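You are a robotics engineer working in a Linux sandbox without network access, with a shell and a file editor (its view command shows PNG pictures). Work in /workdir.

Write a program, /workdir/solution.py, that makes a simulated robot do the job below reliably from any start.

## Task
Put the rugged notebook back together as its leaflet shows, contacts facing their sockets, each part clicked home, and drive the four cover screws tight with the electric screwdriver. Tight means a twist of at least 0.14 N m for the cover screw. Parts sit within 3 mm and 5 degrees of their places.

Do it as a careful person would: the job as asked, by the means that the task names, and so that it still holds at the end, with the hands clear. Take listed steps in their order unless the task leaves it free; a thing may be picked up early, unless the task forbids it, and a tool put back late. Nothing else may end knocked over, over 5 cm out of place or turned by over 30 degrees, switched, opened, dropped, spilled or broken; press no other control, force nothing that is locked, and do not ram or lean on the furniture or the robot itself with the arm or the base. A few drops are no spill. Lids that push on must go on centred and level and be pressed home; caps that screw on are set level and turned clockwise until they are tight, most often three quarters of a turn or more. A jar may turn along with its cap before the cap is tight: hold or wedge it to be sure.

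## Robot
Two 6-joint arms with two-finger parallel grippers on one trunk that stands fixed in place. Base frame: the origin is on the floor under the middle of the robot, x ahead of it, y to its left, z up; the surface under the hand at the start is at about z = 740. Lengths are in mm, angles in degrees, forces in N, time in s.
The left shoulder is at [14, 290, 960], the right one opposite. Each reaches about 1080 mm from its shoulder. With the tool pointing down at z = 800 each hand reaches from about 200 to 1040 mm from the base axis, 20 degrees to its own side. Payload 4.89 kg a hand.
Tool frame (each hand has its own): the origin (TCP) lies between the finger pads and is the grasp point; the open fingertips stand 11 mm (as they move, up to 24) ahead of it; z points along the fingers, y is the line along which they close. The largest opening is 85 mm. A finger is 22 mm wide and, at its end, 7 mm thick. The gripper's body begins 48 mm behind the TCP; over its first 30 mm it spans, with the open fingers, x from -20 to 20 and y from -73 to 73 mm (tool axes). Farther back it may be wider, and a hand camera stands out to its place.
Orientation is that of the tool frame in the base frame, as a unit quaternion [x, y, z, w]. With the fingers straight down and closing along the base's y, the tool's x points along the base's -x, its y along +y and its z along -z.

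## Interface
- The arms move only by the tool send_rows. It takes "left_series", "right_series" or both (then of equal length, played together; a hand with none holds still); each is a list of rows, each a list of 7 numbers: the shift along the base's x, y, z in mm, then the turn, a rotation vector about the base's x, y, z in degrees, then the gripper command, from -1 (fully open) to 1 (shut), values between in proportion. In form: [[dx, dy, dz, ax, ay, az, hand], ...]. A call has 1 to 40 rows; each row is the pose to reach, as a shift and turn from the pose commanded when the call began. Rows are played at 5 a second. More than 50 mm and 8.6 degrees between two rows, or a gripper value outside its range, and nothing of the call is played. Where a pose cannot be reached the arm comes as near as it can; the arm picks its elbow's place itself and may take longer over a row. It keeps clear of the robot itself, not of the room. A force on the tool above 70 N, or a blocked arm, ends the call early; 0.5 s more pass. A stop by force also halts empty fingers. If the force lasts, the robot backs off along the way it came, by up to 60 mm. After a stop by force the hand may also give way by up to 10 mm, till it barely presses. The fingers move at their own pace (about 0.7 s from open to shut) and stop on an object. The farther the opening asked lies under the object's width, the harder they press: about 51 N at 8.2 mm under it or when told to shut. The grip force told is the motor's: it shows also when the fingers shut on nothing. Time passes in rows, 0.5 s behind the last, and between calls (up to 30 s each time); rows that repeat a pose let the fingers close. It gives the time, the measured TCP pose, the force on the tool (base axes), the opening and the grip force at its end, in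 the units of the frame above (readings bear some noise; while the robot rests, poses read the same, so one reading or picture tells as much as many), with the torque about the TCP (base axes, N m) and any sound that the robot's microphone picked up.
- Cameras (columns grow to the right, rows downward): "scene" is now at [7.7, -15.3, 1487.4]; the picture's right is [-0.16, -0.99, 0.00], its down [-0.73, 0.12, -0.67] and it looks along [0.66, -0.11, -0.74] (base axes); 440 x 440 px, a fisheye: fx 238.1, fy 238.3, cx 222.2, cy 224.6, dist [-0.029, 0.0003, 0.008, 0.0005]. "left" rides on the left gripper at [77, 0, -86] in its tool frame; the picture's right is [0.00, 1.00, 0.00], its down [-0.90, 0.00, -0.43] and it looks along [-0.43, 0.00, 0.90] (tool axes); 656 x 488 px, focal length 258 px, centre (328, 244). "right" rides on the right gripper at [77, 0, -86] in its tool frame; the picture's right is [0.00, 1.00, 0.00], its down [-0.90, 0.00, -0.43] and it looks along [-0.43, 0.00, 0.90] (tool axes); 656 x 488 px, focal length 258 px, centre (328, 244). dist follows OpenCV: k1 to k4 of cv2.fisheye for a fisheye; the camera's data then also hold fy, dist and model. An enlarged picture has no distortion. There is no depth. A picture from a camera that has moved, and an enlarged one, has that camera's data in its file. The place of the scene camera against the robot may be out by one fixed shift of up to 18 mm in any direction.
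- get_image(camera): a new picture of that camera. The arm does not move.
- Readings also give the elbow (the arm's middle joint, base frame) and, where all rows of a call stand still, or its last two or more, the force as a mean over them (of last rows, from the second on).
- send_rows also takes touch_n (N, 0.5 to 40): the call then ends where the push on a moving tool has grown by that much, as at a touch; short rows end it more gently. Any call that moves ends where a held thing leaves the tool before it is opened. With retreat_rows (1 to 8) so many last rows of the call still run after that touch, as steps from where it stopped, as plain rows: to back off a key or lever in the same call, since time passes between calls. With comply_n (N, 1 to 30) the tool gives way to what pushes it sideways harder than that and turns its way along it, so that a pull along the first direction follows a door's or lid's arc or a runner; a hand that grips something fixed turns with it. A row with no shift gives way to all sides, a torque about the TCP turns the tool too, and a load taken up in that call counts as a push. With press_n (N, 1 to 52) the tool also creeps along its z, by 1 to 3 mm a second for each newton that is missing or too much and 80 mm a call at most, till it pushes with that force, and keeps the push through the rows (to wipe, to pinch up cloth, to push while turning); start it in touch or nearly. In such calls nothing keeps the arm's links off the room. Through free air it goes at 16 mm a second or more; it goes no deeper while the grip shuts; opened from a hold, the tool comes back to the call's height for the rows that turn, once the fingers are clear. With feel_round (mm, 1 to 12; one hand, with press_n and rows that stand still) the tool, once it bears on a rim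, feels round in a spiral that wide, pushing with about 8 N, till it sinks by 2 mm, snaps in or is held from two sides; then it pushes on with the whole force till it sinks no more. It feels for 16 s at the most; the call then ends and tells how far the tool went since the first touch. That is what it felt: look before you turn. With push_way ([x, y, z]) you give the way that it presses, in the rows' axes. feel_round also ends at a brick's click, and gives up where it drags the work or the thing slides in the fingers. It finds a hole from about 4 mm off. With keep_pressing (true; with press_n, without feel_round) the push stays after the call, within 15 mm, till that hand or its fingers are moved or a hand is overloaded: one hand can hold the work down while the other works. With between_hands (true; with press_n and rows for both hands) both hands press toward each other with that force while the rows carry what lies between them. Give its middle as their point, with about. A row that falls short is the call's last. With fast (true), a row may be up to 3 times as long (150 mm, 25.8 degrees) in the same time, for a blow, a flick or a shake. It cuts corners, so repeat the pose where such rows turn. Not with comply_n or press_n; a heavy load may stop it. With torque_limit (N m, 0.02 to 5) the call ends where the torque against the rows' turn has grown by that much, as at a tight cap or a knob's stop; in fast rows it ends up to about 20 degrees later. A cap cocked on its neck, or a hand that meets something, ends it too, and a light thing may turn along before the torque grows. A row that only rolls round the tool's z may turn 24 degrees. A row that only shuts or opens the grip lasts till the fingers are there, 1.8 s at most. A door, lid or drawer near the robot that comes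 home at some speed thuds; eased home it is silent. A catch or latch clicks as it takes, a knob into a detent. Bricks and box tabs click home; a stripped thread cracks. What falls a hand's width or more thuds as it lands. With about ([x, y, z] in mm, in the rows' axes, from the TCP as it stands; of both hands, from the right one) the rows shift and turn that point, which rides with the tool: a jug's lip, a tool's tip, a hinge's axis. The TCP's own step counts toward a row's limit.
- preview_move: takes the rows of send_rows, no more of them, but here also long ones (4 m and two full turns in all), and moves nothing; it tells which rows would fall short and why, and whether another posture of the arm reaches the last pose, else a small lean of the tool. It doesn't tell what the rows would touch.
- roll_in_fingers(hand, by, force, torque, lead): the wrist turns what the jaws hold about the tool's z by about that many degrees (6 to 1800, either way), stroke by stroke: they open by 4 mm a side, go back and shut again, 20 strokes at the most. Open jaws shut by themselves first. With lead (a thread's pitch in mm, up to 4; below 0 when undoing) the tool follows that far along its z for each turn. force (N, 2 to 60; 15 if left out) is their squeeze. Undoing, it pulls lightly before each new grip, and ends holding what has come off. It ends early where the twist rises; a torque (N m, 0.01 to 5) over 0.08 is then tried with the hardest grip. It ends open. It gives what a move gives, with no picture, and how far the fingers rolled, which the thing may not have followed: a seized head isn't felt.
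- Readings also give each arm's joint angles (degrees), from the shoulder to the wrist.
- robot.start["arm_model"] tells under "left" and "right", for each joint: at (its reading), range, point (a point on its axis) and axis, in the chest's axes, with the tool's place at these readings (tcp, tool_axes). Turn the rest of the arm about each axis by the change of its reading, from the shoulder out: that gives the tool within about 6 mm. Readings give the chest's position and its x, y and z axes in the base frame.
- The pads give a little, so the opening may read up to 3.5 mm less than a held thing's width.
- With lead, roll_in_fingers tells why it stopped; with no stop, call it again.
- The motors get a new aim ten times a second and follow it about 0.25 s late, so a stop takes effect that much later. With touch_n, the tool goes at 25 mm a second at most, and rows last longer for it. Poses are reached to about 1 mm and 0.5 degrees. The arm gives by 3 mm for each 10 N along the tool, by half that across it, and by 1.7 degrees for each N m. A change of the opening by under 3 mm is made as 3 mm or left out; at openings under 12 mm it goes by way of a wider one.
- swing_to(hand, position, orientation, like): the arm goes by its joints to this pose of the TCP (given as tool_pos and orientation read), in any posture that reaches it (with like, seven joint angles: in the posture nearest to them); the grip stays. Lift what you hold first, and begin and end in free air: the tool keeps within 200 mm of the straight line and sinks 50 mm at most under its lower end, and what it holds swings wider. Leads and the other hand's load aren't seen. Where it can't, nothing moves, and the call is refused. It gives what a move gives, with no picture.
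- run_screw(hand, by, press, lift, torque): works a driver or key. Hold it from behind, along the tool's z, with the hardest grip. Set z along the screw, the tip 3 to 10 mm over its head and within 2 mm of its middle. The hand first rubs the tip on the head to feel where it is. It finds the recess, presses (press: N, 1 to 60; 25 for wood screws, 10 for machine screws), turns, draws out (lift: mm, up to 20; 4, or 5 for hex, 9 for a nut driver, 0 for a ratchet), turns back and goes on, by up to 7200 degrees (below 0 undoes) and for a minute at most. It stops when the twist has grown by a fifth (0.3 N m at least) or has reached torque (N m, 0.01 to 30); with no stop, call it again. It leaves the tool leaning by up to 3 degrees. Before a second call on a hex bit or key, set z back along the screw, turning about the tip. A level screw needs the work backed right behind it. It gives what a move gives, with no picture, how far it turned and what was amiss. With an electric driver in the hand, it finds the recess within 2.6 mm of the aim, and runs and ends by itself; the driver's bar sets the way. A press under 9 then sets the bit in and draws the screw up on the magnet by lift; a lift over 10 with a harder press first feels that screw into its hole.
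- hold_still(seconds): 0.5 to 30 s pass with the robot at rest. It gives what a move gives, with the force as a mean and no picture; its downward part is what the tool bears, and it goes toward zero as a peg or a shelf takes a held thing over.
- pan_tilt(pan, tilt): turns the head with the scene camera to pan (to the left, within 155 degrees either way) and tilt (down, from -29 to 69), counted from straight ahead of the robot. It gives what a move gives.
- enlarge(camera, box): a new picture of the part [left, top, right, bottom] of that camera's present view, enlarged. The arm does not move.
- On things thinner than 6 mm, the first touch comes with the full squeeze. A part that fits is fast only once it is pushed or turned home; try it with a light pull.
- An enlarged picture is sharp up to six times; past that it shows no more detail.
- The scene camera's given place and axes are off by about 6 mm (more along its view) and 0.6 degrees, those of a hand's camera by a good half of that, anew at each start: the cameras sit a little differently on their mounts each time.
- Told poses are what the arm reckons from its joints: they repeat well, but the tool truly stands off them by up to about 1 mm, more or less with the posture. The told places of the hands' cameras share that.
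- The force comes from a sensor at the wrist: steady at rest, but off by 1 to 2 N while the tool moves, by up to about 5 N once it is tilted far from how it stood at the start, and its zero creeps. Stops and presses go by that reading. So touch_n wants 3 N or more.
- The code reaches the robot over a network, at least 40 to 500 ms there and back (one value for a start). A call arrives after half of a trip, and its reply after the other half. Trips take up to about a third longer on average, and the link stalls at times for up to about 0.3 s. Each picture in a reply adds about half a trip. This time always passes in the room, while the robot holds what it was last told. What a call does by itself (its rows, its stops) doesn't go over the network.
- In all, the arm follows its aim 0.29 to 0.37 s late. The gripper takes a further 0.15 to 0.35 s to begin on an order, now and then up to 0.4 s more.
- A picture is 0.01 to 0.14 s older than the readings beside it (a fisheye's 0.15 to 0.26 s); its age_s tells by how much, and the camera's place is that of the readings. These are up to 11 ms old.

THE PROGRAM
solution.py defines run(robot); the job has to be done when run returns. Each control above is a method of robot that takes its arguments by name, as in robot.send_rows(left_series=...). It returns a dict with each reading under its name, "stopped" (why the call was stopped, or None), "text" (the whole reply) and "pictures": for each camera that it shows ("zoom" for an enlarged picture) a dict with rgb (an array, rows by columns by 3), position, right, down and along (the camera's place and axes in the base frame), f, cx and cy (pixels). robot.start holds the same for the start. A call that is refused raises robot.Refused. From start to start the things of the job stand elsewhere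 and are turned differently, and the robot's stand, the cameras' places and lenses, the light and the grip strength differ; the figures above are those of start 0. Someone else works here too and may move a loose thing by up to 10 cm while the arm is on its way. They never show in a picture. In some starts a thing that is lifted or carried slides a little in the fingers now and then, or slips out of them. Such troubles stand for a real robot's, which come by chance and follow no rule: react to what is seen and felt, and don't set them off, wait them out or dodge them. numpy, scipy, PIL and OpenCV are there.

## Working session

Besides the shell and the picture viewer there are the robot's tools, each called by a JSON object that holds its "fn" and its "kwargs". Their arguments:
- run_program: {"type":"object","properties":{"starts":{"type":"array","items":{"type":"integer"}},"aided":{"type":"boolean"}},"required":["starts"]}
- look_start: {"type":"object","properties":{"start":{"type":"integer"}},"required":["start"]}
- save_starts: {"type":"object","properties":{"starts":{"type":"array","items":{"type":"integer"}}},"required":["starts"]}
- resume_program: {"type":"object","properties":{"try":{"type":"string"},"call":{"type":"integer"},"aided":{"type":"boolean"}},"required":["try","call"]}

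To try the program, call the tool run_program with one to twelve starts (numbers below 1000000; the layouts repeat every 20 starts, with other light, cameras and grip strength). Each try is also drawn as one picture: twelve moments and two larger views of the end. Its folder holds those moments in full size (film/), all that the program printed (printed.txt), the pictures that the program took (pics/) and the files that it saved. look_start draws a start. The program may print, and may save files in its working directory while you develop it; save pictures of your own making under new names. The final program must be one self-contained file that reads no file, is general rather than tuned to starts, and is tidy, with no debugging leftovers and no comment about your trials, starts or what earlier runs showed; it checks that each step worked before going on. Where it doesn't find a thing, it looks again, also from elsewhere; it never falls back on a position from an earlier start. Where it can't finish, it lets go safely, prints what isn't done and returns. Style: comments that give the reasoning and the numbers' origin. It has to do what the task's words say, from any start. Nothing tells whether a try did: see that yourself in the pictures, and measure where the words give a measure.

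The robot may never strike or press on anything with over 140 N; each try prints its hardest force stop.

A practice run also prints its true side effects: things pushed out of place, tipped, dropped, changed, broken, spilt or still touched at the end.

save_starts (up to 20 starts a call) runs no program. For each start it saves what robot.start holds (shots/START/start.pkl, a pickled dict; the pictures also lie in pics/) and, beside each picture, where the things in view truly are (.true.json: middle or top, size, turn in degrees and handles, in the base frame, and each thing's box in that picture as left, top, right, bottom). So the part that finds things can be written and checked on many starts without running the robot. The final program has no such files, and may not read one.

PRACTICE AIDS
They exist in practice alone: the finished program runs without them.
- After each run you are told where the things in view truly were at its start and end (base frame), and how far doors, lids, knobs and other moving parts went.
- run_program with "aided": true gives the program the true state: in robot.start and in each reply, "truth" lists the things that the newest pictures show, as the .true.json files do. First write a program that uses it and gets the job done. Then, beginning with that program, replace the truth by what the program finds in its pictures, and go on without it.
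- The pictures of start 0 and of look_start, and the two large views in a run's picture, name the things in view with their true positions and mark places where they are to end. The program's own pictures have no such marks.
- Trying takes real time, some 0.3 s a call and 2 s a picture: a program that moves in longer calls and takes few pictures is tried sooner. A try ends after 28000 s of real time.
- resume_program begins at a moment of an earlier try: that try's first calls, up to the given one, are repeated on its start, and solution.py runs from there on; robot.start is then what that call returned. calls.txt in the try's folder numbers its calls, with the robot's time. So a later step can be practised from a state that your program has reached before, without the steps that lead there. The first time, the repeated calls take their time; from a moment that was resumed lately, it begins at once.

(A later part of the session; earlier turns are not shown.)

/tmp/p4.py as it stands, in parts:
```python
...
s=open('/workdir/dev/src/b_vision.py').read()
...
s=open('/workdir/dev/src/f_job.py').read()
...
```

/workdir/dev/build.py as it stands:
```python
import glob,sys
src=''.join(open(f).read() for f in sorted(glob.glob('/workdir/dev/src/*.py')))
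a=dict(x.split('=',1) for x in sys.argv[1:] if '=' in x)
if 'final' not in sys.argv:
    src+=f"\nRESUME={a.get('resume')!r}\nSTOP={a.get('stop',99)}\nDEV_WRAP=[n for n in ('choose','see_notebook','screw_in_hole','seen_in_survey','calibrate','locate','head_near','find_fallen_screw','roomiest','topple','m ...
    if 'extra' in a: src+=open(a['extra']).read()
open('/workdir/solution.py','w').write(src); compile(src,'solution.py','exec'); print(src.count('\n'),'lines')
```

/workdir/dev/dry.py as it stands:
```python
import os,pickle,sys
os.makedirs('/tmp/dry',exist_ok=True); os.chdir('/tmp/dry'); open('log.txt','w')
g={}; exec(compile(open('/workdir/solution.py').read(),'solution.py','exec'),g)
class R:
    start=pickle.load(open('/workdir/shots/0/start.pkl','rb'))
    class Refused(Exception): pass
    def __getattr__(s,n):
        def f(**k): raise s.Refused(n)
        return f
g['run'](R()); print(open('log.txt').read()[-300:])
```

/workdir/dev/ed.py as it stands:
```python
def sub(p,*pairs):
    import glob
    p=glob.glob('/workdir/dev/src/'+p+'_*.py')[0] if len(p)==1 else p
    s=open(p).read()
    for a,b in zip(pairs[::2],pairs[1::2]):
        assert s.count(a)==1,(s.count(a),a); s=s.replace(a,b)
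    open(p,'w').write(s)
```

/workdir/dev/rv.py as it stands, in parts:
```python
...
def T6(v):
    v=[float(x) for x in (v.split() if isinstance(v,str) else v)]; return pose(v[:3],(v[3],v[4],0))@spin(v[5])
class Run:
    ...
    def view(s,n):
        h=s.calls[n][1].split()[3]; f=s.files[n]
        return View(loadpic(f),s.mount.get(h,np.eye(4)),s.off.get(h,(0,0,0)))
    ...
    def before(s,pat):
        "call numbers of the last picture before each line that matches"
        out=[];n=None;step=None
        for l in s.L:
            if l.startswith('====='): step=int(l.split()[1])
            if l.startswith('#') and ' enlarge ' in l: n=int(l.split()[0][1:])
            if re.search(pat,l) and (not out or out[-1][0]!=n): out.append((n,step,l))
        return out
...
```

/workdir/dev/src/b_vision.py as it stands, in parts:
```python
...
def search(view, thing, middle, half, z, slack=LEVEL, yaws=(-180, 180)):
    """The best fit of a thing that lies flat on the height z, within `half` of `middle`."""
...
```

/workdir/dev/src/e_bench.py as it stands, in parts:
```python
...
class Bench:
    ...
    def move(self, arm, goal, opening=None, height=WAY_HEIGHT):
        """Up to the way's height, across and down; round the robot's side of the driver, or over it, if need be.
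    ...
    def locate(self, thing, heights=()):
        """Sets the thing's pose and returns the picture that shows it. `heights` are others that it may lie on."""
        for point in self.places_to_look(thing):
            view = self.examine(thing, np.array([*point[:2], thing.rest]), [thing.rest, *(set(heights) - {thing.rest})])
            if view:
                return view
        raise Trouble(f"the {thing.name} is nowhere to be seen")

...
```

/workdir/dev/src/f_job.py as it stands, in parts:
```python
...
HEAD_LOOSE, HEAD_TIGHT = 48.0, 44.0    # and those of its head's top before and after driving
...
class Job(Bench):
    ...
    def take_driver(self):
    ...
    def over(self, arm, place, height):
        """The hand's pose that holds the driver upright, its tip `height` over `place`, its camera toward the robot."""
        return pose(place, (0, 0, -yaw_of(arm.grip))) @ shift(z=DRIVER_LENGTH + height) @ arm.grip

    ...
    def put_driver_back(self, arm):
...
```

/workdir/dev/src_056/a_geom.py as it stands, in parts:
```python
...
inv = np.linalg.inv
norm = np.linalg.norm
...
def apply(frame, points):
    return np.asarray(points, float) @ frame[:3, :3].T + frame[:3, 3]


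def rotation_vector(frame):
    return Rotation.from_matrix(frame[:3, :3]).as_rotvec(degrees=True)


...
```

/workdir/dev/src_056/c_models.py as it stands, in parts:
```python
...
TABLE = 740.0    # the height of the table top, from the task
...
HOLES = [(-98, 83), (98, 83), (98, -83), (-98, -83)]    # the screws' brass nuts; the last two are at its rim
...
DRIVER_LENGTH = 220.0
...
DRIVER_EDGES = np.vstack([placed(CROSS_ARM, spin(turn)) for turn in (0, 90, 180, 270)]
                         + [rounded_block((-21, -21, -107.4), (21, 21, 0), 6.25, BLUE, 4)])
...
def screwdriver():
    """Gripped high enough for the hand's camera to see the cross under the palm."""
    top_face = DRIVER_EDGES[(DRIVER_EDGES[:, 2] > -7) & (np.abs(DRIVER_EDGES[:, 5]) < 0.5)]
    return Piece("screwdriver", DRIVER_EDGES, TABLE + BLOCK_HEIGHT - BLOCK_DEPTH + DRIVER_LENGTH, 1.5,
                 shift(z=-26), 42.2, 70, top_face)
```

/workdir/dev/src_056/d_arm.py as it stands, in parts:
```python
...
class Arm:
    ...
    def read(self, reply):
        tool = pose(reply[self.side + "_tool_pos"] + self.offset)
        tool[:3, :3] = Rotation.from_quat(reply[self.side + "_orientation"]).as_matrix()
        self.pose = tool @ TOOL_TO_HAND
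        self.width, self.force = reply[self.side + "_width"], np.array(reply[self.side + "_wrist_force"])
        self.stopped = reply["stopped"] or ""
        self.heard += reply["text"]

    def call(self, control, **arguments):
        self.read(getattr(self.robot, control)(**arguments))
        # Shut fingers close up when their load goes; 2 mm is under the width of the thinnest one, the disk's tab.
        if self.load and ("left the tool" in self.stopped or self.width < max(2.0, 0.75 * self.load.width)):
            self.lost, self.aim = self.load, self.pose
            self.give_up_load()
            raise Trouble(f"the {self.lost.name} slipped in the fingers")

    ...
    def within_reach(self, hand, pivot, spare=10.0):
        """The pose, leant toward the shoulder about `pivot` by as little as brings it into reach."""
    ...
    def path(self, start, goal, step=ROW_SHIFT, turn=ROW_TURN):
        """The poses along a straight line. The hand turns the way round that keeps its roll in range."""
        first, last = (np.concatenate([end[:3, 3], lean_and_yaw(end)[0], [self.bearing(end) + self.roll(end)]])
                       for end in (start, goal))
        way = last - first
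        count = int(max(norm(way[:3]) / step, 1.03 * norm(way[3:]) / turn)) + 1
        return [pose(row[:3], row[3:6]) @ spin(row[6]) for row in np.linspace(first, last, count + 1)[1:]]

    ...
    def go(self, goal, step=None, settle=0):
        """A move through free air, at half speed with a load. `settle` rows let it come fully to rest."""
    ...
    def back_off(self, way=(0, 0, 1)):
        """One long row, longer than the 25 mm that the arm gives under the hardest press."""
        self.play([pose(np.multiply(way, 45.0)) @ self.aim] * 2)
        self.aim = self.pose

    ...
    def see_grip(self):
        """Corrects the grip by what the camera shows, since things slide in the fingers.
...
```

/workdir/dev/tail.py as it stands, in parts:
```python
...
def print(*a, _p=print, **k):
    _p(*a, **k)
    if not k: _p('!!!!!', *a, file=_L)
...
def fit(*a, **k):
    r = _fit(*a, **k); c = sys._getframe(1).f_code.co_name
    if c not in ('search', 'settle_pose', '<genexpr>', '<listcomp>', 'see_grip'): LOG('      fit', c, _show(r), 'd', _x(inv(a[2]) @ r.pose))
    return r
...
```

```bash
cd /workdir && cat > /tmp/t6.py <<'E'
exec(open('/workdir/dev/rv.py').read())
R=Run('058_start124')
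drv=screwdriver()
o=R.view(296); v=R.view(298)
g=T6('879.9 -33.9 965.6 0.2 -0.2 24.8')
f=fit([o,v],DRIVER_EDGES,g,(3,3,.5,1,1,3)); print(f.score,f.position)
for vv in (o,v):
    print(fit([vv],DRIVER_EDGES,f.pose,np.full(6,.01),0.5).score, fit([vv],DRIVER_EDGES,g,(3,3,.5,1,1,3)).score,fit([vv],DRIVER_EDGES,g,(3,3,.5,1,1,3)).position)
ims=[cv2.imread(R.files[n]) for n in (296,298,306)]
cv2.imwrite('/tmp/m.png',np.hstack(ims))
E
python3 /tmp/t6.py
```

```text
0.5956678700361011 [879.5  -33.86 966.37]
0.8843537414965986 0.8571428571428571 [879.85 -33.93 965.62]
0.27692307692307694 0.8923076923076924 [880.01 -33.12 966.39]
```

```bash
cd /workdir && cat > /tmp/t7.py <<'E'
exec(open('/workdir/dev/rv.py').read())
out=[]
for d in sorted(glob.glob('/workdir/runs/05[68]_*')+glob.glob('/workdir/runs/04[0-8]_*')):
    try: R=Run(os.path.basename(d))
    except Exception as e: continue
    for n,step,l in R.before('fit take_driver'):
        if n not in R.files: continue
        m=re.search(r'Fit\(([-\d. ]+) s([\d.]+).*d ([-\d. ]+)',l); P=T6(m.group(1)); g=P@inv(T6(m.group(3)))
        f=fit([R.view(n)],DRIVER_EDGES,g,(3,3,.5,1,1,3)); D=inv(P)@f.pose
        out.append([float(m.group(2)),f.score,norm(D[:3,3]),norm(rotation_vector(D)[:2]),norm(apply(f.pose,(0,0,-156))-apply(P,(0,0,-156)))])
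print(len(out)); print(np.percentile(out,[0,5,50,95,100],axis=0).round(2))
E
python3 /tmp/t7.py
```

```text
47
[[0.59 0.8  0.05 0.   0.06]
 [0.84 0.89 0.07 0.03 0.09]
 [0.89 0.89 0.26 0.09 0.28]
 [0.91 0.89 0.64 0.21 0.63]
 [0.93 0.89 0.97 0.38 0.75]]
```

```bash
cd /workdir && cat > /tmp/e.py <<'E'
import sys; sys.path.insert(0,'/workdir/dev')
from ed import sub
sub('f','''        overview = self.locate(driver)
        self.upright = None''','''        self.locate(driver)
        self.upright = None''',
'''found = fit([overview, view], DRIVER_EDGES,''','''found = fit([view], DRIVER_EDGES,''',
'''    def drive_screws(self):
        arm = self.take_driver()
        for hole in HOLES:
            for _ in range(3):
                if hole in self.tight:
                    break
                head = apply(self.notebook.pose, (*hole, HEAD_LOOSE))
                self.move(arm, arm.within_reach(self.over(arm, head, 35), head, 2))
                arm.see_grip()
                arm.go(self.over(arm, head, 6), step=15, settle=2)
                arm.call("run_screw", hand=arm.side, by=7200, press=12, lift=4)
                tip = apply(arm.pose @ inv(arm.grip), (0, 0, -DRIVER_LENGTH))
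                if "twist has grown" in arm.stopped and tip[2] < TABLE + HEAD_TIGHT:
                    self.tight.add(hole)
                arm.aim = arm.pose
                arm.back_off()
        self.put_driver_back(arm)
''','''    def drive(self, arm, hole):
        """Runs one screw in. It is tight if the twist has grown, up to the driver's clutch, with its head down."""
        head = apply(self.notebook.pose, (*hole, HEAD_LOOSE))
        self.move(arm, arm.within_reach(self.over(arm, head, 35), head, 2))
        arm.see_grip()
        arm.go(self.over(arm, head, 6), step=15, settle=2)
        arm.call("run_screw", hand=arm.side, by=7200, press=12, lift=4)
        twisted = "twist has grown" in arm.stopped
        arm.aim = deepest = arm.pose
        arm.back_off()
        arm.see_grip()    # the driver may have slid by as much as the screw has sunk
        return twisted and apply(deepest @ inv(arm.grip), (0, 0, -DRIVER_LENGTH))[2] < TABLE + HEAD_TIGHT

    def drive_screws(self):
        arm = self.take_driver()
        for hole in HOLES:
            if hole not in self.tight and any(self.drive(arm, hole) for _ in range(3)):
                self.tight.add(hole)
        self.put_driver_back(arm)
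''')
E
python3 /tmp/e.py; awk 'length>120' dev/src/*.py; python3 dev/build.py resume=/workdir/runs/058_start124/state241.pkl && python3 dev/dry.py | tail -2; grep -n "^24[0-2]\|^ *24[0-2]" runs/058_start124/calls.txt | cut -c1-150; sed -n 1,3p runs/058_start124/calls.txt | cut -c1-150; grep -n "^#23[89]\|^#24[01]" runs/058_start124/log.txt | cut -c1-120
```

```text
1620 lines
END t 0 cpu 0.54666961

240:240 414.8 s send_rows
241:241 414.9 s enlarge
242:242 417.7 s send_rows
1 1.1 s pan_tilt
2 3.8 s send_rows
3 6.4 s send_rows
389:#238 t412 r r19 {'touch_n': 3} [592.2 -167.6 804.7 -0.5 -0.0 0.5] F [0.4, -0.3, 0.7] w 8.8 stopped in row 16 (right 
390:#239 t414 r r4  [592.2 -166.5 805.2 -0.5 -0.0 0.5] F [0.8, -0.3, 0.4] w 20.4  
391:#240 t415 r r2  [591.7 -166.5 850.4 -0.3 -0.3 0.5] F [0.5, 0.2, -0.3] w 20.4  
392:#241 t415 enlarge right [270, 210, 379, 291]
```

```bash
cd /workdir && ls runs | sed -E 's/_start.*//' | uniq -c | head -14 | tr '\n' ' '; ls runs | head -30 | tr '\n' ' '; for d in runs/001_* runs/002_*; do echo $d; head -12 $d/calls.txt | tr '\n' ';'; grep -n -i "leaflet" $d/solution.py | head -3; done 2>/dev/null | cut -c1-300 | head -30
```

```text
      1 002       1 003       1 004       1 005       3 006       1 007       1 008       1 009       1 010       1 011       1 012       1 013       1 014       1 015 002_start1 003_start5 004_start5 005_start3 006_start1 006_start12 006_start3 007_start3 008_start3 009_start3 010_start3 011_start3 012_start3 013_start3 014_start3 015_start3 016_start3 017_start3 018_start3 019_start3 020_start3 021_start3 022_start3 023_start3 024_start3 025_start3 026_start0 026_start10 026_start14 026_start16 runs/001_*
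runs/002_start1
```

```bash
cd /workdir && cat > /tmp/t8.py <<'E'
exec(open('/workdir/dev/rv.py').read())
ims=[]
for s in ('056_start123','058_start127','058_start129','058_start130','058_start131','056_start115'):
    R=Run(s); ns=[n for n,(i,l) in R.calls.items() if ' enlarge scene' in l]
    im=cv2.imread(R.files[ns[4]])[:215,40:400]; ims.append(cv2.resize(im,None,fx=1.8,fy=1.8,interpolation=cv2.INTER_CUBIC))
cv2.imwrite('/tmp/m.png',np.vstack([np.hstack(ims[:3]),np.hstack(ims[3:])]))
E
python3 /tmp/t8.py
```

```text
(no output)
```

View /tmp/m.png

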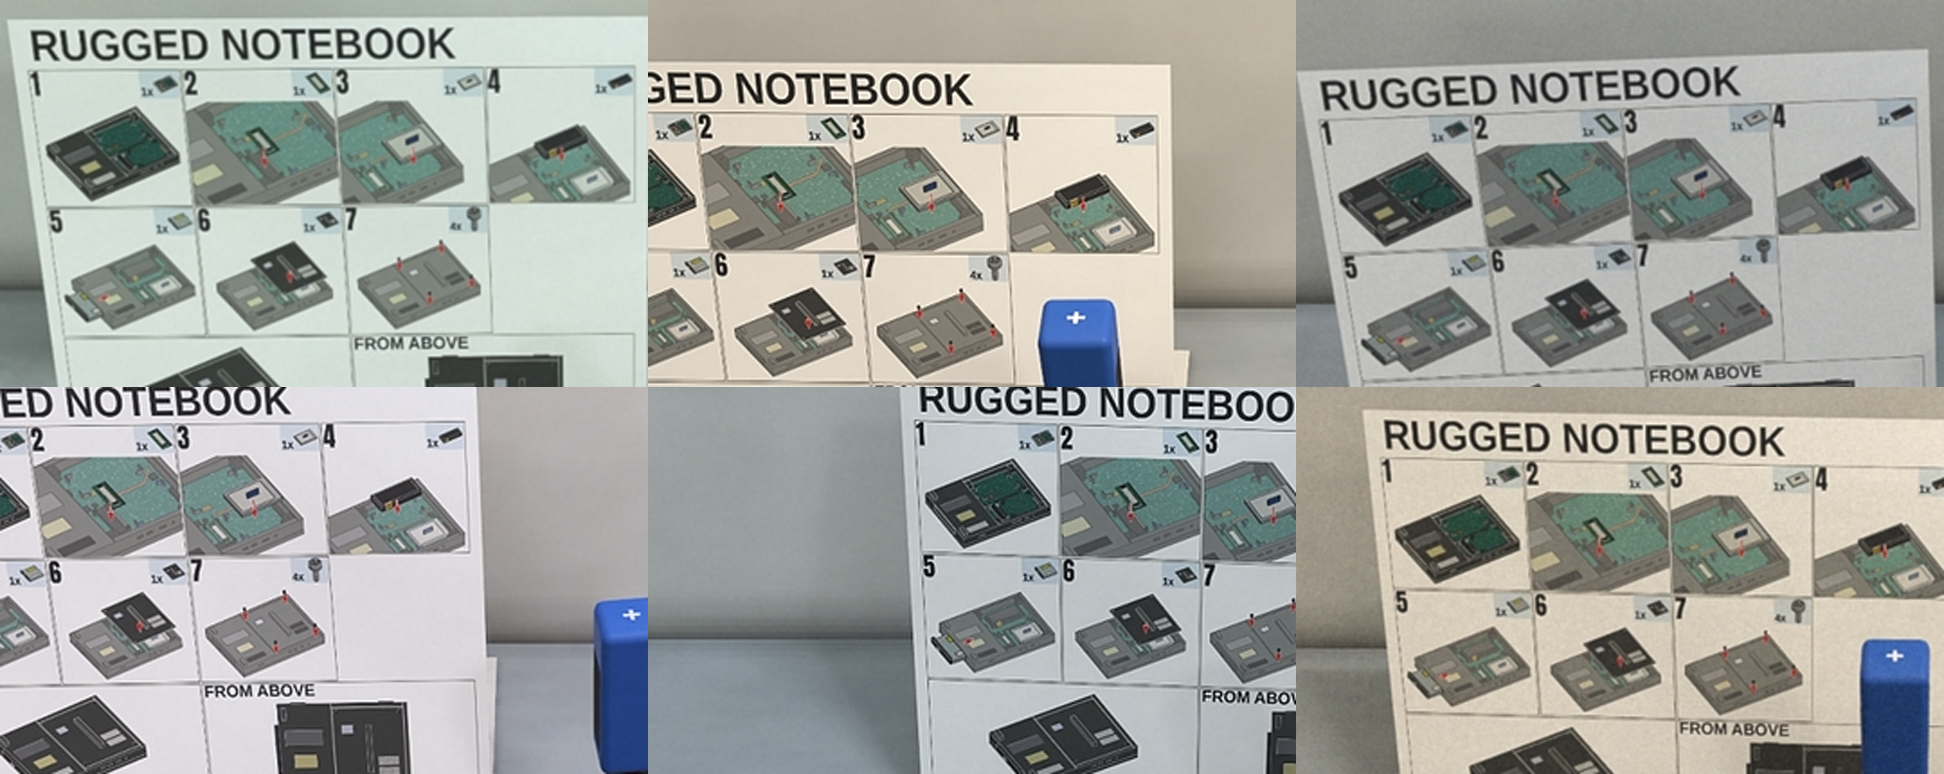

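```bash
cd /workdir && python3 dev/build.py final && python3 dev/dry.py | tail -2 | cut -c1-200; cp solution.py dev/solution_059.py; grep -n -i "open(\|pickle\|truth\|/workdir\|start [0-9]\|trial\|TODO\|debug\|earlier run" solution.py; python3 -m pyflakes solution.py 2>&1 | head; awk 'length>120' solution.py | wc -l
```

```text
1523 lines
Not done: finding the notebook and the screwdriver; fitting the memory module; fitting the hard disk; fitting the battery; fitting the optical drive; fitting the base cover; setting screw 1 in its hol

1297:    def move_into_the_open(self, point):
1314:            return self.move_into_the_open(point)
1327:            return self.move_into_the_open(point)
1343:            return self.move_into_the_open(screw[:3, 3])
python3.13: No module named pyflakes
0
```

{"fn": "run_program", "kwargs": {"starts": [135,136,137,138,139,140,141,142,143,144]}}

```text
start 135: the program ran to its end; ended at 657 s after 329 calls; force stops 0; side effects: none; picture: runs/059_start135/film.png
truly, at the start (base frame, mm): short memory module middle [698.0, 218.0, 756.0], turned -96.0 degrees; tabbed hard disk middle [691.0, 352.0, 749.0], turned -116.0 degrees; flat battery pack middle [444.0, 255.0, 748.0], turned -92.0 degrees; modular optical drive middle [555.0, 282.0, 771.0], turned 180.0 degrees; vented base cover middle [505.0, -321.0, 747.0], turned -94.0 degrees; foam rib middle [698.0, 218.0, 747.0], turned -96.0 degrees; electric cross screwdriver middle [713.0, 7.0, 899.0], turned -91.0 degrees; leaflet middle [877.0, 167.0, 873.0], turned -92.0 degrees; way bar (green end pushed in: it drives in; red: o middle [709.0, 7.0, 848.0], slid to 5.0 (shut -5.0, open 5.0); electric cross screwdriver shaft middle [714.0, 7.0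, 795.0], turned to 0.0 degrees (shut 0.0, open 360.0); heat sink middle [630.0, 505.0, 760.0], turned -90.0 degrees; tool block middle [715.0, 7.0, 775.0], turned -91.0 degrees; blue screw stand middle [726.0, -251.0, 745.0], turned -94.0 degrees; rugged notebook middle [540.0, -20.0, 765.0], turned -90.0 degrees; cooler fan middle [490.0, 505.0, 748.0], turned -90.0 degrees; long memory module middle [630.0, 596.0, 765.0], turned -90.0 degrees
truly, at the end (base frame, mm): short memory module middle [488.0, -28.0, 766.0], turned -90.0 degrees; tabbed hard disk middle [490.0, -116.0, 767.0], turned -90.0 degrees; modular optical drive middle [541.0, 88.0, 772.0], turned 180.0 degrees; vented base cover middle [540.0, -85.0, 784.0], turned -90.0 degrees; cover screw middle [442.0, -168.0, 776.0], turned -110.0 degrees; boot stick middle [420.0, 560.0, 767.0], turned -90.0 degrees; thumb nut middle [500.0, 600.0, 755.0], turned -90.0 degrees; stick holder middle [420.0, 560.0, 747.0], turned -90.0 degrees; processor middle [430.0, 660.0, 755.0], turned -90.0 degrees; cooler fan middle [490.0, 505.0, 748.0], turned -90.0 degrees; processor rest middle [430.0, 660.0, 746.0], turned -90.0 degrees; long memory module middle [630.0, 596.0, 765.0], turned -90.0 degrees; long memory module middle [630.0, 622.0, 765.0], turned -90.0 degrees; heat sink middle [630.0, 505.0, 760.0], turned -90.0 degrees; long memory module middle [630.0, 648.0, 765.0], turned -90.0 degrees; long memory module middle [630.0, 674.0, 765.0], turned -90.0 degrees
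truly, parts that move: way bar (green end pushed in: it drives in; red: o slides from -5 (shut) to 5 (open) mm: 5 at the start, 5 to 5 on the way, 5 at the end; electric cross screwdriver shaft turns from 0 (shut) to 360 (open) degrees: 0 at the start, -8757.1 to 0 on the way, -8757.1 at the end
Trouble in fitting the battery: the fingers came down on something beside the battery.
Trouble in fitting the battery: the fingers came down on something beside the battery.
Trouble in fitting the base cover: the base cover slipped in the fingers.
The notebook is back together.

start 136: the program ran to its end; ended at 675 s after 290 calls; force stops 0; side effects: none; picture: runs/059_start136/film.png
truly, at the start (base frame, mm): short memory module middle [820.0, 288.0, 756.0], turned -84.0 degrees; tabbed hard disk middle [803.0, 445.0, 749.0], turned 39.0 degrees; flat battery pack middle [517.0, 369.0, 748.0], turned 76.0 degrees; modular optical drive middle [652.0, 347.0, 771.0], turned 172.0 degrees; vented base cover middle [611.0, -254.0, 747.0], turned -105.0 degrees; cover screw middle [813.0, -139.0, 752.0], turned -81.0 degrees; cover screw middle [818.0, -169.0, 752.0], turned -81.0 degrees; cover screw middle [823.0, -198.0, 752.0], turned -81.0 degrees; cover screw middle [827.0, -228.0, 752.0], turned -81.0 degrees; foam rib middle [820.0, 288.0, 747.0], turned -84.0 degrees; rugged notebook middle [640.0, 80.0, 765.0], turned -90.0 degrees; electric cross screwdriver middle [852.0, -20.0, 899.0], turned -71.0 degrees; blue screw stand middle [820.0, -183.0, 745.0], turned -81.0 degrees; way bar (green end pushed in: it drives in; red: o middle [847.0, -22.0, 848.0], slid to 5.0 (shut -5.0, open 5.0); leaflet middle [996.0, 342.0, 873.0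], turned -96.0 degrees; heat sink middle [730.0, 605.0, 760.0], turned -90.0 degrees
truly, at the end (base frame, mm): short memory module middle [588.0, 72.0, 766.0], turned -90.0 degrees; tabbed hard disk middle [590.0, -16.0, 767.0], turned -90.0 degrees; flat battery pack middle [696.0, 14.0, 766.0], turned -90.0 degrees; modular optical drive middle [641.0, 188.0, 772.0], turned 180.0 degrees; vented base cover middle [640.0, 15.0, 784.0], turned -90.0 degrees; cover screw middle [542.0, -68.0, 776.0], turned -77.0 degrees; cover screw middle [738.0, -68.0, 776.0], turned -71.0 degrees; cover screw middle [738.0, 98.0, 776.0], turned -97.0 degrees; cover screw middle [542.0, 98.0, 776.0], turned -94.0 degrees; boot stick middle [520.0, 660.0, 767.0], turned -90.0 degrees; stick holder middle [520.0, 660.0, 747.0], turned -90.0 degrees; cooler fan middle [590.0, 605.0, 748.0], turned -90.0 degrees; thumb nut middle [600.0, 700.0, 755.0], turned -90.0 degrees; processor middle [530.0, 760.0, 755.0], turned -90.0 degrees; processor rest middle [530.0, 760.0, 746.0], turned -90.0 degrees; thumb nut middle [600.0, 755.0, 755.0], turned -90.0 degrees
truly, parts that move: way bar (green end pushed in: it drives in; red: o slides from -5 (shut) to 5 (open) mm: 5 at the start, 5 to 5 on the way, 5 at the end; electric cross screwdriver shaft turns from 0 (shut) to 360 (open) degrees: 0 at the start, -8814 to 0 on the way, -8814 at the end
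The notebook is back together.

start 137: the program ran to its end; ended at 681 s after 278 calls; force stops 0; side effects: none; picture: runs/059_start137/film.png
truly, at the start (base frame, mm): short memory module middle [773.0, 136.0, 756.0], turned -102.0 degrees; tabbed hard disk middle [762.0, 331.0, 749.0], turned -95.0 degrees; flat battery pack middle [460.0, 241.0, 748.0], turned -97.0 degrees; modular optical drive middle [616.0, 222.0, 771.0], turned 178.0 degrees; vented base cover middle [541.0, -387.0, 747.0], turned -88.0 degrees; cover screw middle [696.0, -283.0, 752.0], turned -77.0 degrees; cover screw middle [702.0, -312.0, 752.0], turned -77.0 degrees; cover screw middle [709.0, -341.0, 752.0], turned -77.0 degrees; rugged notebook middle [590.0, -70.0, 765.0], turned -90.0 degrees; foam rib middle [773.0, 136.0, 747.0], turned -102.0 degrees; electric cross screwdriver middle [799.0, -174.0, 899.0], turned -79.0 degrees; blue screw stand middle [706.0, -327.0, 745.0], turned -77.0 degrees; way bar (green end pushed in: it drives in; red: o middle [794.0, -175.0, 848.0], slid to 5.0 (shut -5.0, open 5.0); electric cross screwdriver shaft middle [799.0, -174.0, 795.0], turned to 0.0 degrees (shut 0.0, open 360.0); leaflet middle [963.0, 191.0, 873.0], turned -91.0 degrees; tool block middle [800.0, -174.0, 775.0], turned -79.0 degrees
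truly, at the end (base frame, mm): short memory module middle [538.0, -77.0, 766.0], turned -90.0 degrees; tabbed hard disk middle [540.0, -165.0, 767.0], turned -90.0 degrees; flat battery pack middle [646.0, -136.0, 766.0], turned -90.0 degrees; modular optical drive middle [591.0, 38.0, 772.0], turned 180.0 degrees; vented base cover middle [590.0, -135.0, 784.0], turned -90.0 degrees; cover screw middle [688.0, -52.0, 776.0], turned -75.0 degrees; cover screw middle [492.0, -217.0, 776.0], turned -77.0 degrees; cover screw middle [688.0, -218.0, 776.0], turned -77.0 degrees; processor middle [480.0, 610.0, 755.0], turned -90.0 degrees; stick holder middle [470.0, 510.0, 747.0], turned -90.0 degrees; processor rest middle [480.0, 610.0, 746.0], turned -90.0 degrees; cooler fan middle [540.0, 455.0, 748.0], turned -90.0 degrees; long memory module middle [680.0, 572.0, 765.0], turned -90.0 degrees; long memory module middle [680.0, 546.0, 765.0], turned -90.0 degrees; long memory module middle [680.0, 598.0, 765.0], turned -90.0 degrees; long memory module middle [680.0, 624.0, 765.0], turned -90.0 degrees
truly, parts that move: way bar (green end pushed in: it drives in; red: o slides from -5 (shut) to 5 (open) mm: 5 at the start, 5 to 5 on the way, 5 at the end; electric cross screwdriver shaft turns from 0 (shut) to 360 (open) degrees: 0 at the start, -8723.9 to 0 on the way, -8723.9 at the end
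The notebook is back together.

start 138: the program ran to its end; ended at 617 s after 296 calls; force stops 0; side effects: none; picture: runs/059_start138/film.png
truly, at the start (base frame, mm): short memory module middle [887.0, 90.0, 756.0], turned -97.0 degrees; tabbed hard disk middle [862.0, -40.0, 749.0], turned 92.0 degrees; flat battery pack middle [568.0, 158.0, 748.0], turned -74.0 degrees; modular optical drive middle [706.0, 149.0, 771.0], turned 174.0 degrees; vented base cover middle [689.0, -432.0, 747.0], turned -177.0 degrees; foam block middle [707.0, 151.0, 749.0], turned -96.0 degrees; electric cross screwdriver middle [923.0, -222.0, 899.0], turned -90.0 degrees; blue screw stand middle [877.0, -381.0, 745.0], turned -90.0 degrees; way bar (green end pushed in: it drives in; red: o middle [919.0, -222.0, 848.0], slid to 5.0 (shut -5.0, open 5.0); rugged notebook middle [690.0, -120.0, 765.0], turned -90.0 degrees; electric cross screwdriver shaft middle [924.0, -222.0, 795.0], turned to 0.0 degrees (shut 0.0, open 360.0); tool block middle [924.0, -222.0, 775.0], turned -90.0 degrees
truly, at the end (base frame, mm): short memory module middle [638.0, -128.0, 766.0], turned -90.0 degrees; tabbed hard disk middle [640.0, -216.0, 767.0], turned -90.0 degrees; flat battery pack middle [746.0, -186.0, 766.0], turned -90.0 degrees; modular optical drive middle [691.0, -12.0, 772.0], turned 180.0 degrees; vented base cover middle [690.0, -185.0, 784.0], turned -90.0 degrees; cover screw middle [592.0, -102.0, 776.0], turned -106.0 degrees; cover screw middle [592.0, -268.0, 776.0], turned -91.0 degrees; boot stick middle [570.0, 460.0, 767.0], turned -90.0 degrees; processor middle [580.0, 560.0, 755.0], turned -90.0 degrees; processor rest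 middle [580.0, 560.0, 746.0], turned -90.0 degrees; stick holder middle [570.0, 460.0, 747.0], turned -90.0 degrees; thumb nut middle [650.0, 555.0, 755.0], turned -90.0 degrees; thumb nut middle [650.0, 500.0, 755.0], turned -90.0 degrees; cooler fan middle [640.0, 405.0, 748.0], turned -90.0 degrees
truly, parts that move: way bar (green end pushed in: it drives in; red: o slides from -5 (shut) to 5 (open) mm: 5 at the start, 5 to 5 on the way, 5 at the end; electric cross screwdriver shaft turns from 0 (shut) to 360 (open) degrees: 0 at the start, -8827.9 to 0 on the way, -8827.9 at the end
The notebook is back together.

start 139: the program ran to its end; ended at 604 s after 296 calls; force stops 0; side effects: none; picture: runs/059_start139/film.png
truly, at the start (base frame, mm): short memory module middle [782.0, 160.0, 756.0], turned -82.0 degrees; tabbed hard disk middle [805.0, 258.0, 749.0], turned -175.0 degrees; flat battery pack middle [532.0, 290.0, 748.0], turned -88.0 degrees; modular optical drive middle [650.0, 238.0, 771.0], turned 174.0 degrees; vented base cover middle [586.0, -382.0, 747.0], turned -101.0 degrees; electric cross screwdriver middle [875.0, -161.0, 899.0], turned -82.0 degrees; rugged notebook middle [640.0, -70.0, 765.0], turned -90.0 degrees; foam block middle [650.0, 241.0, 749.0], turned -96.0 degrees; way bar (green end pushed in: it drives in; red: o middle [870.0, -162.0, 848.0], slid to 5.0 (shut -5.0, open 5.0); foam rib middle [782.0, 160.0, 747.0], turned -82.0 degrees; tool block middle [876.0, -161.0, 775.0], turned -82.0 degrees; blue screw stand middle [877.0, -296.0, 745.0], turned -62.0 degrees
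truly, at the end (base frame, mm): short memory module middle [588.0, -78.0, 766.0], turned -90.0 degrees; tabbed hard disk middle [590.0, -166.0, 767.0], turned -90.0 degrees; flat battery pack middle [696.0, -136.0, 766.0], turned -90.0 degrees; modular optical drive middle [641.0, 38.0, 772.0], turned 180.0 degrees; vented base cover middle [640.0, -135.0, 784.0], turned -90.0 degrees; cover screw middle [542.0, -52.0, 776.0], turned -156.0 degrees; cover screw middle [542.0, -218.0, 776.0], turned -81.0 degrees; boot stick middle [520.0, 510.0, 767.0], turned -90.0 degrees; processor middle [530.0, 610.0, 755.0], turned -90.0 degrees; stick holder middle [520.0, 510.0, 747.0], turned -90.0 degrees; processor rest middle [530.0, 610.0, 746.0], turned -90.0 degrees; thumb nut middle [600.0, 550.0, 755.0], turned -90.0 degrees; thumb nut middle [600.0, 605.0, 755.0], turned -90.0 degrees; cooler fan middle [590.0, 455.0, 748.0], turned -90.0 degrees; long memory module middle [730.0, 572.0, 765.0], turned -90.0 degrees; long memory module middle [730.0, 546.0, 765.0], turned -90.0 degrees
truly, parts that move: way bar (green end pushed in: it drives in; red: o slides from -5 (shut) to 5 (open) mm: 5 at the start, 5 to 5 on the way, 5 at the end; electric cross screwdriver shaft turns from 0 (shut) to 360 (open) degrees: 0 at the start, 0 to 0 on the way, 0 at the end
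The notebook is back together.

start 140: the program ran to its end; ended at 594 s after 286 calls; force stops 0; side effects: none; picture: runs/059_start140/film.png
truly, at the start (base frame, mm): short memory module middle [841.0, 92.0, 756.0], turned -94.0 degrees; tabbed hard disk middle [832.0, 223.0, 749.0], turned -82.0 degrees; flat battery pack middle [549.0, 237.0, 748.0], turned -91.0 degrees; modular optical drive middle [686.0, 189.0, 771.0], turned 160.0 degrees; vented base cover middle [641.0, -426.0, 747.0], turned -86.0 degrees; cover screw middle [853.0, -457.0, 752.0], turned -88.0 degrees; rugged notebook middle [690.0, -120.0, 765.0], turned -90.0 degrees; blue screw stand middle [851.0, -412.0, 745.0], turned -88.0 degrees; yellow power lead middle [790.0, -705.0, 743.0]; foam rib middle [841.0, 92.0, 747.0], turned -94.0 degrees; yellow power plug middle [895.0, -645.0, 745.0], turned -90.0 degrees; electric cross screwdriver middle [875.0, -171.0, 899.0], turned -88.0 degrees; cooler fan middle [640.0, 405.0, 748.0], turned -90.0 degrees
truly, at the end (base frame, mm): short memory module middle [637.0, -129.0, 766.0], turned -90.0 degrees; tabbed hard disk middle [639.0, -217.0, 767.0], turned -90.0 degrees; flat battery pack middle [745.0, -187.0, 766.0], turned -90.0 degrees; modular optical drive middle [691.0, -13.0, 772.0], turned 180.0 degrees; vented base cover middle [689.0, -186.0, 784.0], turned -90.0 degrees; cover screw middle [591.0, -103.0, 776.0], turned -102.0 degrees; cover screw middle [787.0, -270.0, 776.0], turned -87.0 degrees; boot stick middle [570.0, 460.0, 767.0], turned -90.0 degrees; processor middle [580.0, 560.0, 755.0], turned -90.0 degrees; processor rest middle [580.0, 560.0, 746.0], turned -90.0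 degrees; stick holder middle [570.0, 460.0, 747.0], turned -90.0 degrees; thumb nut middle [650.0, 555.0, 755.0], turned -90.0 degrees; thumb nut middle [650.0, 500.0, 755.0], turned -90.0 degrees; cooler fan middle [640.0, 405.0, 748.0], turned -90.0 degrees; long memory module middle [780.0, 548.0, 765.0], turned -90.0 degrees; long memory module middle [780.0, 574.0, 765.0], turned -90.0 degrees
truly, parts that move: way bar (green end pushed in: it drives in; red: o slides from -5 (shut) to 5 (open) mm: 5 at the start, 5 to 5 on the way, 5 at the end; electric cross screwdriver shaft turns from 0 (shut) to 360 (open) degrees: 0 at the start, 0 to 0 on the way, 0 at the end
The notebook is back together.

start 141: the program ran to its end; ended at 664 s after 284 calls; force stops 0; side effects: none; picture: runs/059_start141/film.png
truly, at the start (base frame, mm): short memory module middle [793.0, 285.0, 756.0], turned -75.0 degrees; tabbed hard disk middle [745.0, 421.0, 749.0], turned -95.0 degrees; flat battery pack middle [489.0, 393.0, 748.0], turned -83.0 degrees; modular optical drive middle [618.0, 421.0, 771.0], turned -179.0 degrees; vented base cover middle [536.0, -219.0, 747.0], turned -91.0 degrees; cover screw middle [681.0, -201.0, 752.0], turned -90.0 degrees; electric cross screwdriver middle [790.0, 90.0, 899.0], turned -79.0 degrees; foam block middle [617.0, 424.0, 749.0], turned -89.0 degrees; way bar (green end pushed in: it drives in; red: o middle [786.0, 90.0, 848.0], slid to 5.0 (shut -5.0, open 5.0); blue screw stand middle [681.0, -246.0, 745.0], turned -90.0 degrees; foam rib middle [793.0, 285.0, 747.0], turned -75.0 degrees; rugged notebook middle [590.0, 80.0, 765.0], turned -90.0 degrees; electric cross screwdriver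 shaft middle [791.0, 91.0, 795.0], turned to 0.0 degrees (shut 0.0, open 360.0); tool block middle [792.0, 91.0, 775.0], turned -79.0 degrees; leaflet middle [953.0, 291.0, 873.0], turned -90.0 degrees; heat sink middle [680.0, 605.0, 760.0], turned -90.0 degrees
truly, at the end (base frame, mm): short memory module middle [538.0, 73.0, 766.0], turned -90.0 degrees; tabbed hard disk middle [540.0, -15.0, 767.0], turned -90.0 degrees; flat battery pack middle [646.0, 15.0, 766.0], turned -90.0 degrees; modular optical drive middle [591.0, 188.0, 772.0], turned -180.0 degrees; vented base cover middle [590.0, 16.0, 784.0], turned -90.0 degrees; cover screw middle [688.0, -67.0, 776.0], turned -86.0 degrees; boot stick middle [470.0, 660.0, 767.0], turned -90.0 degrees; stick holder middle [470.0, 660.0, 747.0], turned -90.0 degrees; cooler fan middle [540.0, 605.0, 748.0], turned -90.0 degrees; thumb nut middle [550.0, 700.0, 755.0], turned -90.0 degrees; processor middle [480.0, 760.0, 755.0], turned -90.0 degrees; processor rest middle [480.0, 760.0, 746.0], turned -90.0 degrees; thumb nut middle [550.0, 755.0, 755.0], turned -90.0 degrees; foam block middle [618.0, 424.0, 749.0], turned -89.0 degrees; heat sink middle [680.0, 605.0, 760.0], turned -90.0 degrees; long memory module middle [680.0, 696.0, 765.0], turned -90.0 degrees
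truly, parts that move: way bar (green end pushed in: it drives in; red: o slides from -5 (shut) to 5 (open) mm: 5 at the start, 5 to 5 on the way, 5 at the end; electric cross screwdriver shaft turns from 0 (shut) to 360 (open) degrees: 0 at the start, -8734 to 0 on the way, -8734 at the end
The notebook is back together.

start 142: the program ran to its end; ended at 724 s after 321 calls; force stops 0; side effects: none; picture: runs/059_start142/film.png
truly, at the start (base frame, mm): short memory module middle [864.0, 134.0, 756.0], turned -80.0 degrees; tabbed hard disk middle [850.0, 291.0, 749.0], turned -9.0 degrees; flat battery pack middle [588.0, 169.0, 748.0], turned -86.0 degrees; modular optical drive middle [705.0, 182.0, 771.0], turned -180.0 degrees; vented base cover middle [664.0, -412.0, 747.0], turned -91.0 degrees; cover screw middle [812.0, -357.0, 752.0], turned -88.0 degrees; cover screw middle [813.0, -387.0, 752.0], turned -88.0 degrees; blue screw stand middle [814.0, -402.0, 745.0], turned -88.0 degrees; rugged notebook middle [690.0, -120.0, 765.0], turned -90.0 degrees; electric cross screwdriver middle [874.0, -126.0, 899.0], turned -88.0 degrees; way bar (green end pushed in: it drives in; red: o middle [869.0, -126.0, 848.0], slid to 5.0 (shut -5.0, open 5.0); yellow power lead middle [790.0, -705.0, 743.0]; yellow power plug middle [895.0, -645.0, 745.0], turned -90.0 degrees; electric cross screwdriver shaft middle [875.0, -126.0, 795.0], turned to 0.0 degrees (shut 0.0, open 360.0); tool block middle [875.0, -126.0, 775.0], turned -88.0 degrees; foam rib middle [864.0, 134.0, 747.0], turned -80.0 degrees
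truly, at the end (base frame, mm): short memory module middle [638.0, -127.0, 766.0], turned -90.0 degrees; tabbed hard disk middle [640.0, -215.0, 767.0], turned -90.0 degrees; flat battery pack middle [746.0, -185.0, 766.0], turned -90.0 degrees; modular optical drive middle [691.0, -12.0, 772.0], turned -180.0 degrees; vented base cover middle [690.0, -184.0, 784.0], turned -90.0 degrees; cover screw middle [592.0, -101.0, 776.0], turned -85.0 degrees; boot stick middle [570.0, 460.0, 767.0], turned -90.0 degrees; processor middle [580.0, 560.0, 755.0], turned -90.0 degrees; processor rest middle [580.0, 560.0, 746.0], turned -90.0 degrees; stick holder middle [570.0, 460.0, 747.0], turned -90.0 degrees; thumb nut middle [650.0, 555.0, 755.0], turned -90.0 degrees; thumb nut middle [650.0, 500.0, 755.0], turned -90.0 degrees; cooler fan middle [640.0, 405.0, 748.0], turned -90.0 degrees
truly, parts that move: way bar (green end pushed in: it drives in; red: o slides from -5 (shut) to 5 (open) mm: 5 at the start, 5 to 5 on the way, 5 at the end; electric cross screwdriver shaft turns from 0 (shut) to 360 (open) degrees: 0 at the start, -9256.4 to 0 on the way, -9256.4 at the end
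Trouble in setting screw 3 in its hole: the screw slipped in the fingers.
The notebook is back together.

start 143: the program ran to its end; ended at 601 s after 290 calls; force stops 1, the hardest at 70 N; side effects: none; picture: runs/059_start143/film.png
truly, at the start (base frame, mm): short memory module middle [691.0, 83.0, 756.0], turned -108.0 degrees; tabbed hard disk middle [667.0, 307.0, 749.0], turned -165.0 degrees; flat battery pack middle [371.0, 268.0, 748.0], turned 63.0 degrees; modular optical drive middle [505.0, 232.0, 771.0], turned -180.0 degrees; vented base cover middle [448.0, -401.0, 747.0], turned -13.0 degrees; cover screw middle [716.0, -270.0, 752.0], turned -124.0 degrees; cover screw middle [699.0, -295.0, 752.0], turned -124.0 degrees; cover screw middle [682.0, -320.0, 752.0], turned -124.0 degrees; cover screw middle [665.0, -345.0, 752.0], turned -124.0 degrees; electric cross screwdriver middle [682.0, -81.0, 899.0], turned -94.0 degrees; way bar (green end pushed in: it drives in; red: o middle [677.0, -81.0, 848.0], slid to 5.0 (shut -5.0, open 5.0); blue screw stand middle [690.0, -307.0, 745.0], turned -124.0 degrees; rugged notebook middle [490.0, -70.0, 765.0], turned -90.0 degrees; foam rib middle [691.0, 83.0, 747.0], turned -108.0 degrees; electric cross screwdriver shaft middle [682.0, -81.0, 795.0], turned to 0.0 degrees (shut 0.0, open 360.0); tool block middle [683.0, -81.0, 775.0], turned -94.0 degrees
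truly, at the end (base frame, mm): short memory module middle [437.0, -78.0, 766.0], turned -90.0 degrees; tabbed hard disk middle [439.0, -166.0, 767.0], turned -90.0 degrees; flat battery pack middle [545.0, -136.0, 766.0], turned -90.0 degrees; modular optical drive middle [490.0, 38.0, 772.0], turned -180.0 degrees; vented base cover middle [489.0, -135.0, 784.0], turned -90.0 degrees; cover screw middle [391.0, -218.0, 776.0], turned -125.0 degrees; cover screw middle [587.0, -218.0, 776.0], turned -125.0 degrees; cover screw middle [587.0, -52.0, 776.0], turned -125.0 degrees; cover screw middle [391.0, -52.0, 776.0], turned -143.0 degrees; boot stick middle [370.0, 510.0, 767.0], turned -90.0 degrees; processor middle [380.0, 610.0, 755.0], turned -90.0 degrees; stick holder middle [370.0, 510.0, 747.0], turned -90.0 degrees; processor rest middle [380.0, 610.0, 746.0], turned -90.0 degrees; cooler fan middle [440.0, 455.0, 748.0], turned -90.0 degrees; long memory module middle [580.0, 546.0, 765.0], turned -90.0 degrees; long memory module middle [580.0, 572.0, 765.0], turned -90.0 degrees
truly, parts that move: way bar (green end pushed in: it drives in; red: o slides from -5 (shut) to 5 (open) mm: 5 at the start, 5 to 5 on the way, 5 at the end; electric cross screwdriver shaft turns from 0 (shut) to 360 (open) degrees: 0 at the start, -8772.8 to 0 on the way, -8772.8 at the end
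The notebook is back together.

start 144: the program ran to its end; ended at 644 s after 287 calls; force stops 0; side effects: none; picture: runs/059_start144/film.png
truly, at the start (base frame, mm): short memory module middle [848.0, 222.0, 756.0], turned -73.0 degrees; tabbed hard disk middle [763.0, 394.0, 749.0], turned -176.0 degrees; flat battery pack middle [584.0, 313.0, 748.0], turned -95.0 degrees; modular optical drive middle [710.0, 252.0, 771.0], turned 178.0 degrees; vented base cover middle [653.0, -355.0, 747.0], turned -25.0 degrees; cover screw middle [871.0, -246.0, 752.0], turned -99.0 degrees; cover screw middle [866.0, -275.0, 752.0], turned -99.0 degrees; rugged notebook middle [690.0, -20.0, 765.0], turned -90.0 degrees; blue screw stand middle [873.0, -231.0, 745.0], turned -99.0 degrees; electric cross screwdriver middle [884.0, -36.0, 899.0], turned -70.0 degrees; yellow power lead middle [790.0, -605.0, 743.0]; foam rib middle [848.0, 222.0, 747.0], turned -73.0 degrees; way bar (green end pushed in: it drives in; red: o middle [879.0, -38.0, 848.0], slid to 5.0 (shut -5.0, open 5.0); electric cross screwdriver shaft middle [884.0, -36.0, 795.0], turned to 0.0 degrees (shut 0.0, open 360.0); cooler fan middle [640.0, 505.0, 748.0], turned -90.0 degrees; tool block middle [884.0, -36.0, 775.0], turned -70.0 degrees
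truly, at the end (base frame, mm): short memory module middle [638.0, -29.0, 766.0], turned -90.0 degrees; tabbed hard disk middle [640.0, -117.0, 767.0], turned -90.0 degrees; flat battery pack middle [746.0, -87.0, 766.0], turned -90.0 degrees; modular optical drive middle [691.0, 87.0, 772.0], turned -180.0 degrees; vented base cover middle [690.0, -86.0, 784.0], turned -90.0 degrees; cover screw middle [592.0, -169.0, 776.0], turned -120.0 degrees; cover screw middle [788.0, -3.0, 776.0], turned -102.0 degrees; cover screw middle [592.0, -3.0, 776.0], turned -116.0 degrees; boot stick middle [570.0, 560.0, 767.0], turned -90.0 degrees; stick holder middle [570.0, 560.0, 747.0], turned -90.0 degrees; processor middle [580.0, 660.0, 755.0], turned -90.0 degrees; processor rest middle [580.0, 660.0, 746.0], turned -90.0 degrees; thumb nut middle [650.0, 600.0, 755.0], turned -90.0 degrees; cooler fan middle [640.0, 505.0, 748.0], turned -90.0 degrees; thumb nut middle [650.0, 655.0, 755.0], turned -90.0 degrees
truly, parts that move: way bar (green end pushed in: it drives in; red: o slides from -5 (shut) to 5 (open) mm: 5 at the start, 5 to 5 on the way, 5 at the end; electric cross screwdriver shaft turns from 0 (shut) to 360 (open) degrees: 0 at the start, -8984.3 to 0 on the way, -8984.3 at the end
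The notebook is back together.
```

```bash
cd /workdir && ls runs/059_start135/film; sed -n 100,175p runs/059_start135/calls.txt | awk '{printf "%s:%s ",$1,substr($4,1,4)}'; echo; ls runs/059_start135/pics/*.png | sed 's/.*\///' | tr '\n' ' ' | cut -c1-900; for s in 135 136 137 138 139 140 141 142 143 144; do echo -n "$s run_screw calls: $(grep -c run_screw runs/059_start$s/calls.txt); "; done
```

```text
00_0s.png
01_22s.png
02_50s.png
03_89s.png
04_126s.png
05_164s.png
06_215s.png
07_270s.png
08_334s.png
09_435s.png
10_541s.png
11_657s.png
100:send 101:send 102:enla 103:send 104:enla 105:send 106:send 107:enla 108:send 109:send 110:send 111:send 112:send 113:send 114:send 115:send 116:send 117:send 118:send 119:enla 120:send 121:send 122:enla 123:send 124:send 125:send 126:send 127:send 128:enla 129:enla 130:send 131:send 132:send 133:send 134:send 135:send 136:send 137:send 138:send 139:enla 140:enla 141:send 142:send 143:enla 144:send 145:enla 146:send 147:send 148:send 149:send 150:send 151:enla 152:send 153:send 154:send 155:send 156:send 157:send 158:send 159:send 160:send 161:send 162:send 163:send 164:send 165:send 166:send 167:send 168:send 169:send 170:send 171:send 172:enla 173:enla 174:send 175:send 
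000_left.png 000_right.png 000_scene.png 005_scene.png 006_zoom.png 007_zoom.png 008_zoom.png 009_zoom.png 010_zoom.png 011_zoom.png 012_zoom.png 013_zoom.png 016_zoom.png 017_zoom.png 019_zoom.png 022_zoom.png 024_zoom.png 027_zoom.png 031_zoom.png 033_zoom.png 036_zoom.png 038_zoom.png 041_zoom.png 043_zoom.png 046_zoom.png 049_zoom.png 057_zoom.png 058_zoom.png 070_zoom.png 071_zoom.png 074_zoom.png 077_zoom.png 085_zoom.png 086_zoom.png 098_zoom.png 099_zoom.png 102_zoom.png 105_zoom.png 111_zoom.png 113_zoom.png 117_zoom.png 123_zoom.png 125_zoom.png 128_zoom.png 142_zoom.png 146_zoom.png 153_zoom.png 154_zoom.png 165_zoom.png 166_zoom.png 170_zoom.png 172_zoom.png 179_zoom.png 203_zoom.png 204_zoom.png 207_zoom.png 210_zoom.png 218_zoom.png 220_zoom.png 223_zoom.png 231_zoom.png 232_zoom.png 241_zoom.png 242_zoom.png 244_zoom.png 246_zoom.png 247_zoom.png 248_zoom.png 249_zoom.png 
135 run_screw calls: 4; 136 run_screw calls: 4; 137 run_screw calls: 4; 138 run_screw calls: 4; 139 run_screw calls: 4; 140 run_screw calls: 4; 141 run_screw calls: 4; 142 run_screw calls: 4; 143 run_screw calls: 4; 144 run_screw calls: 4; 
```

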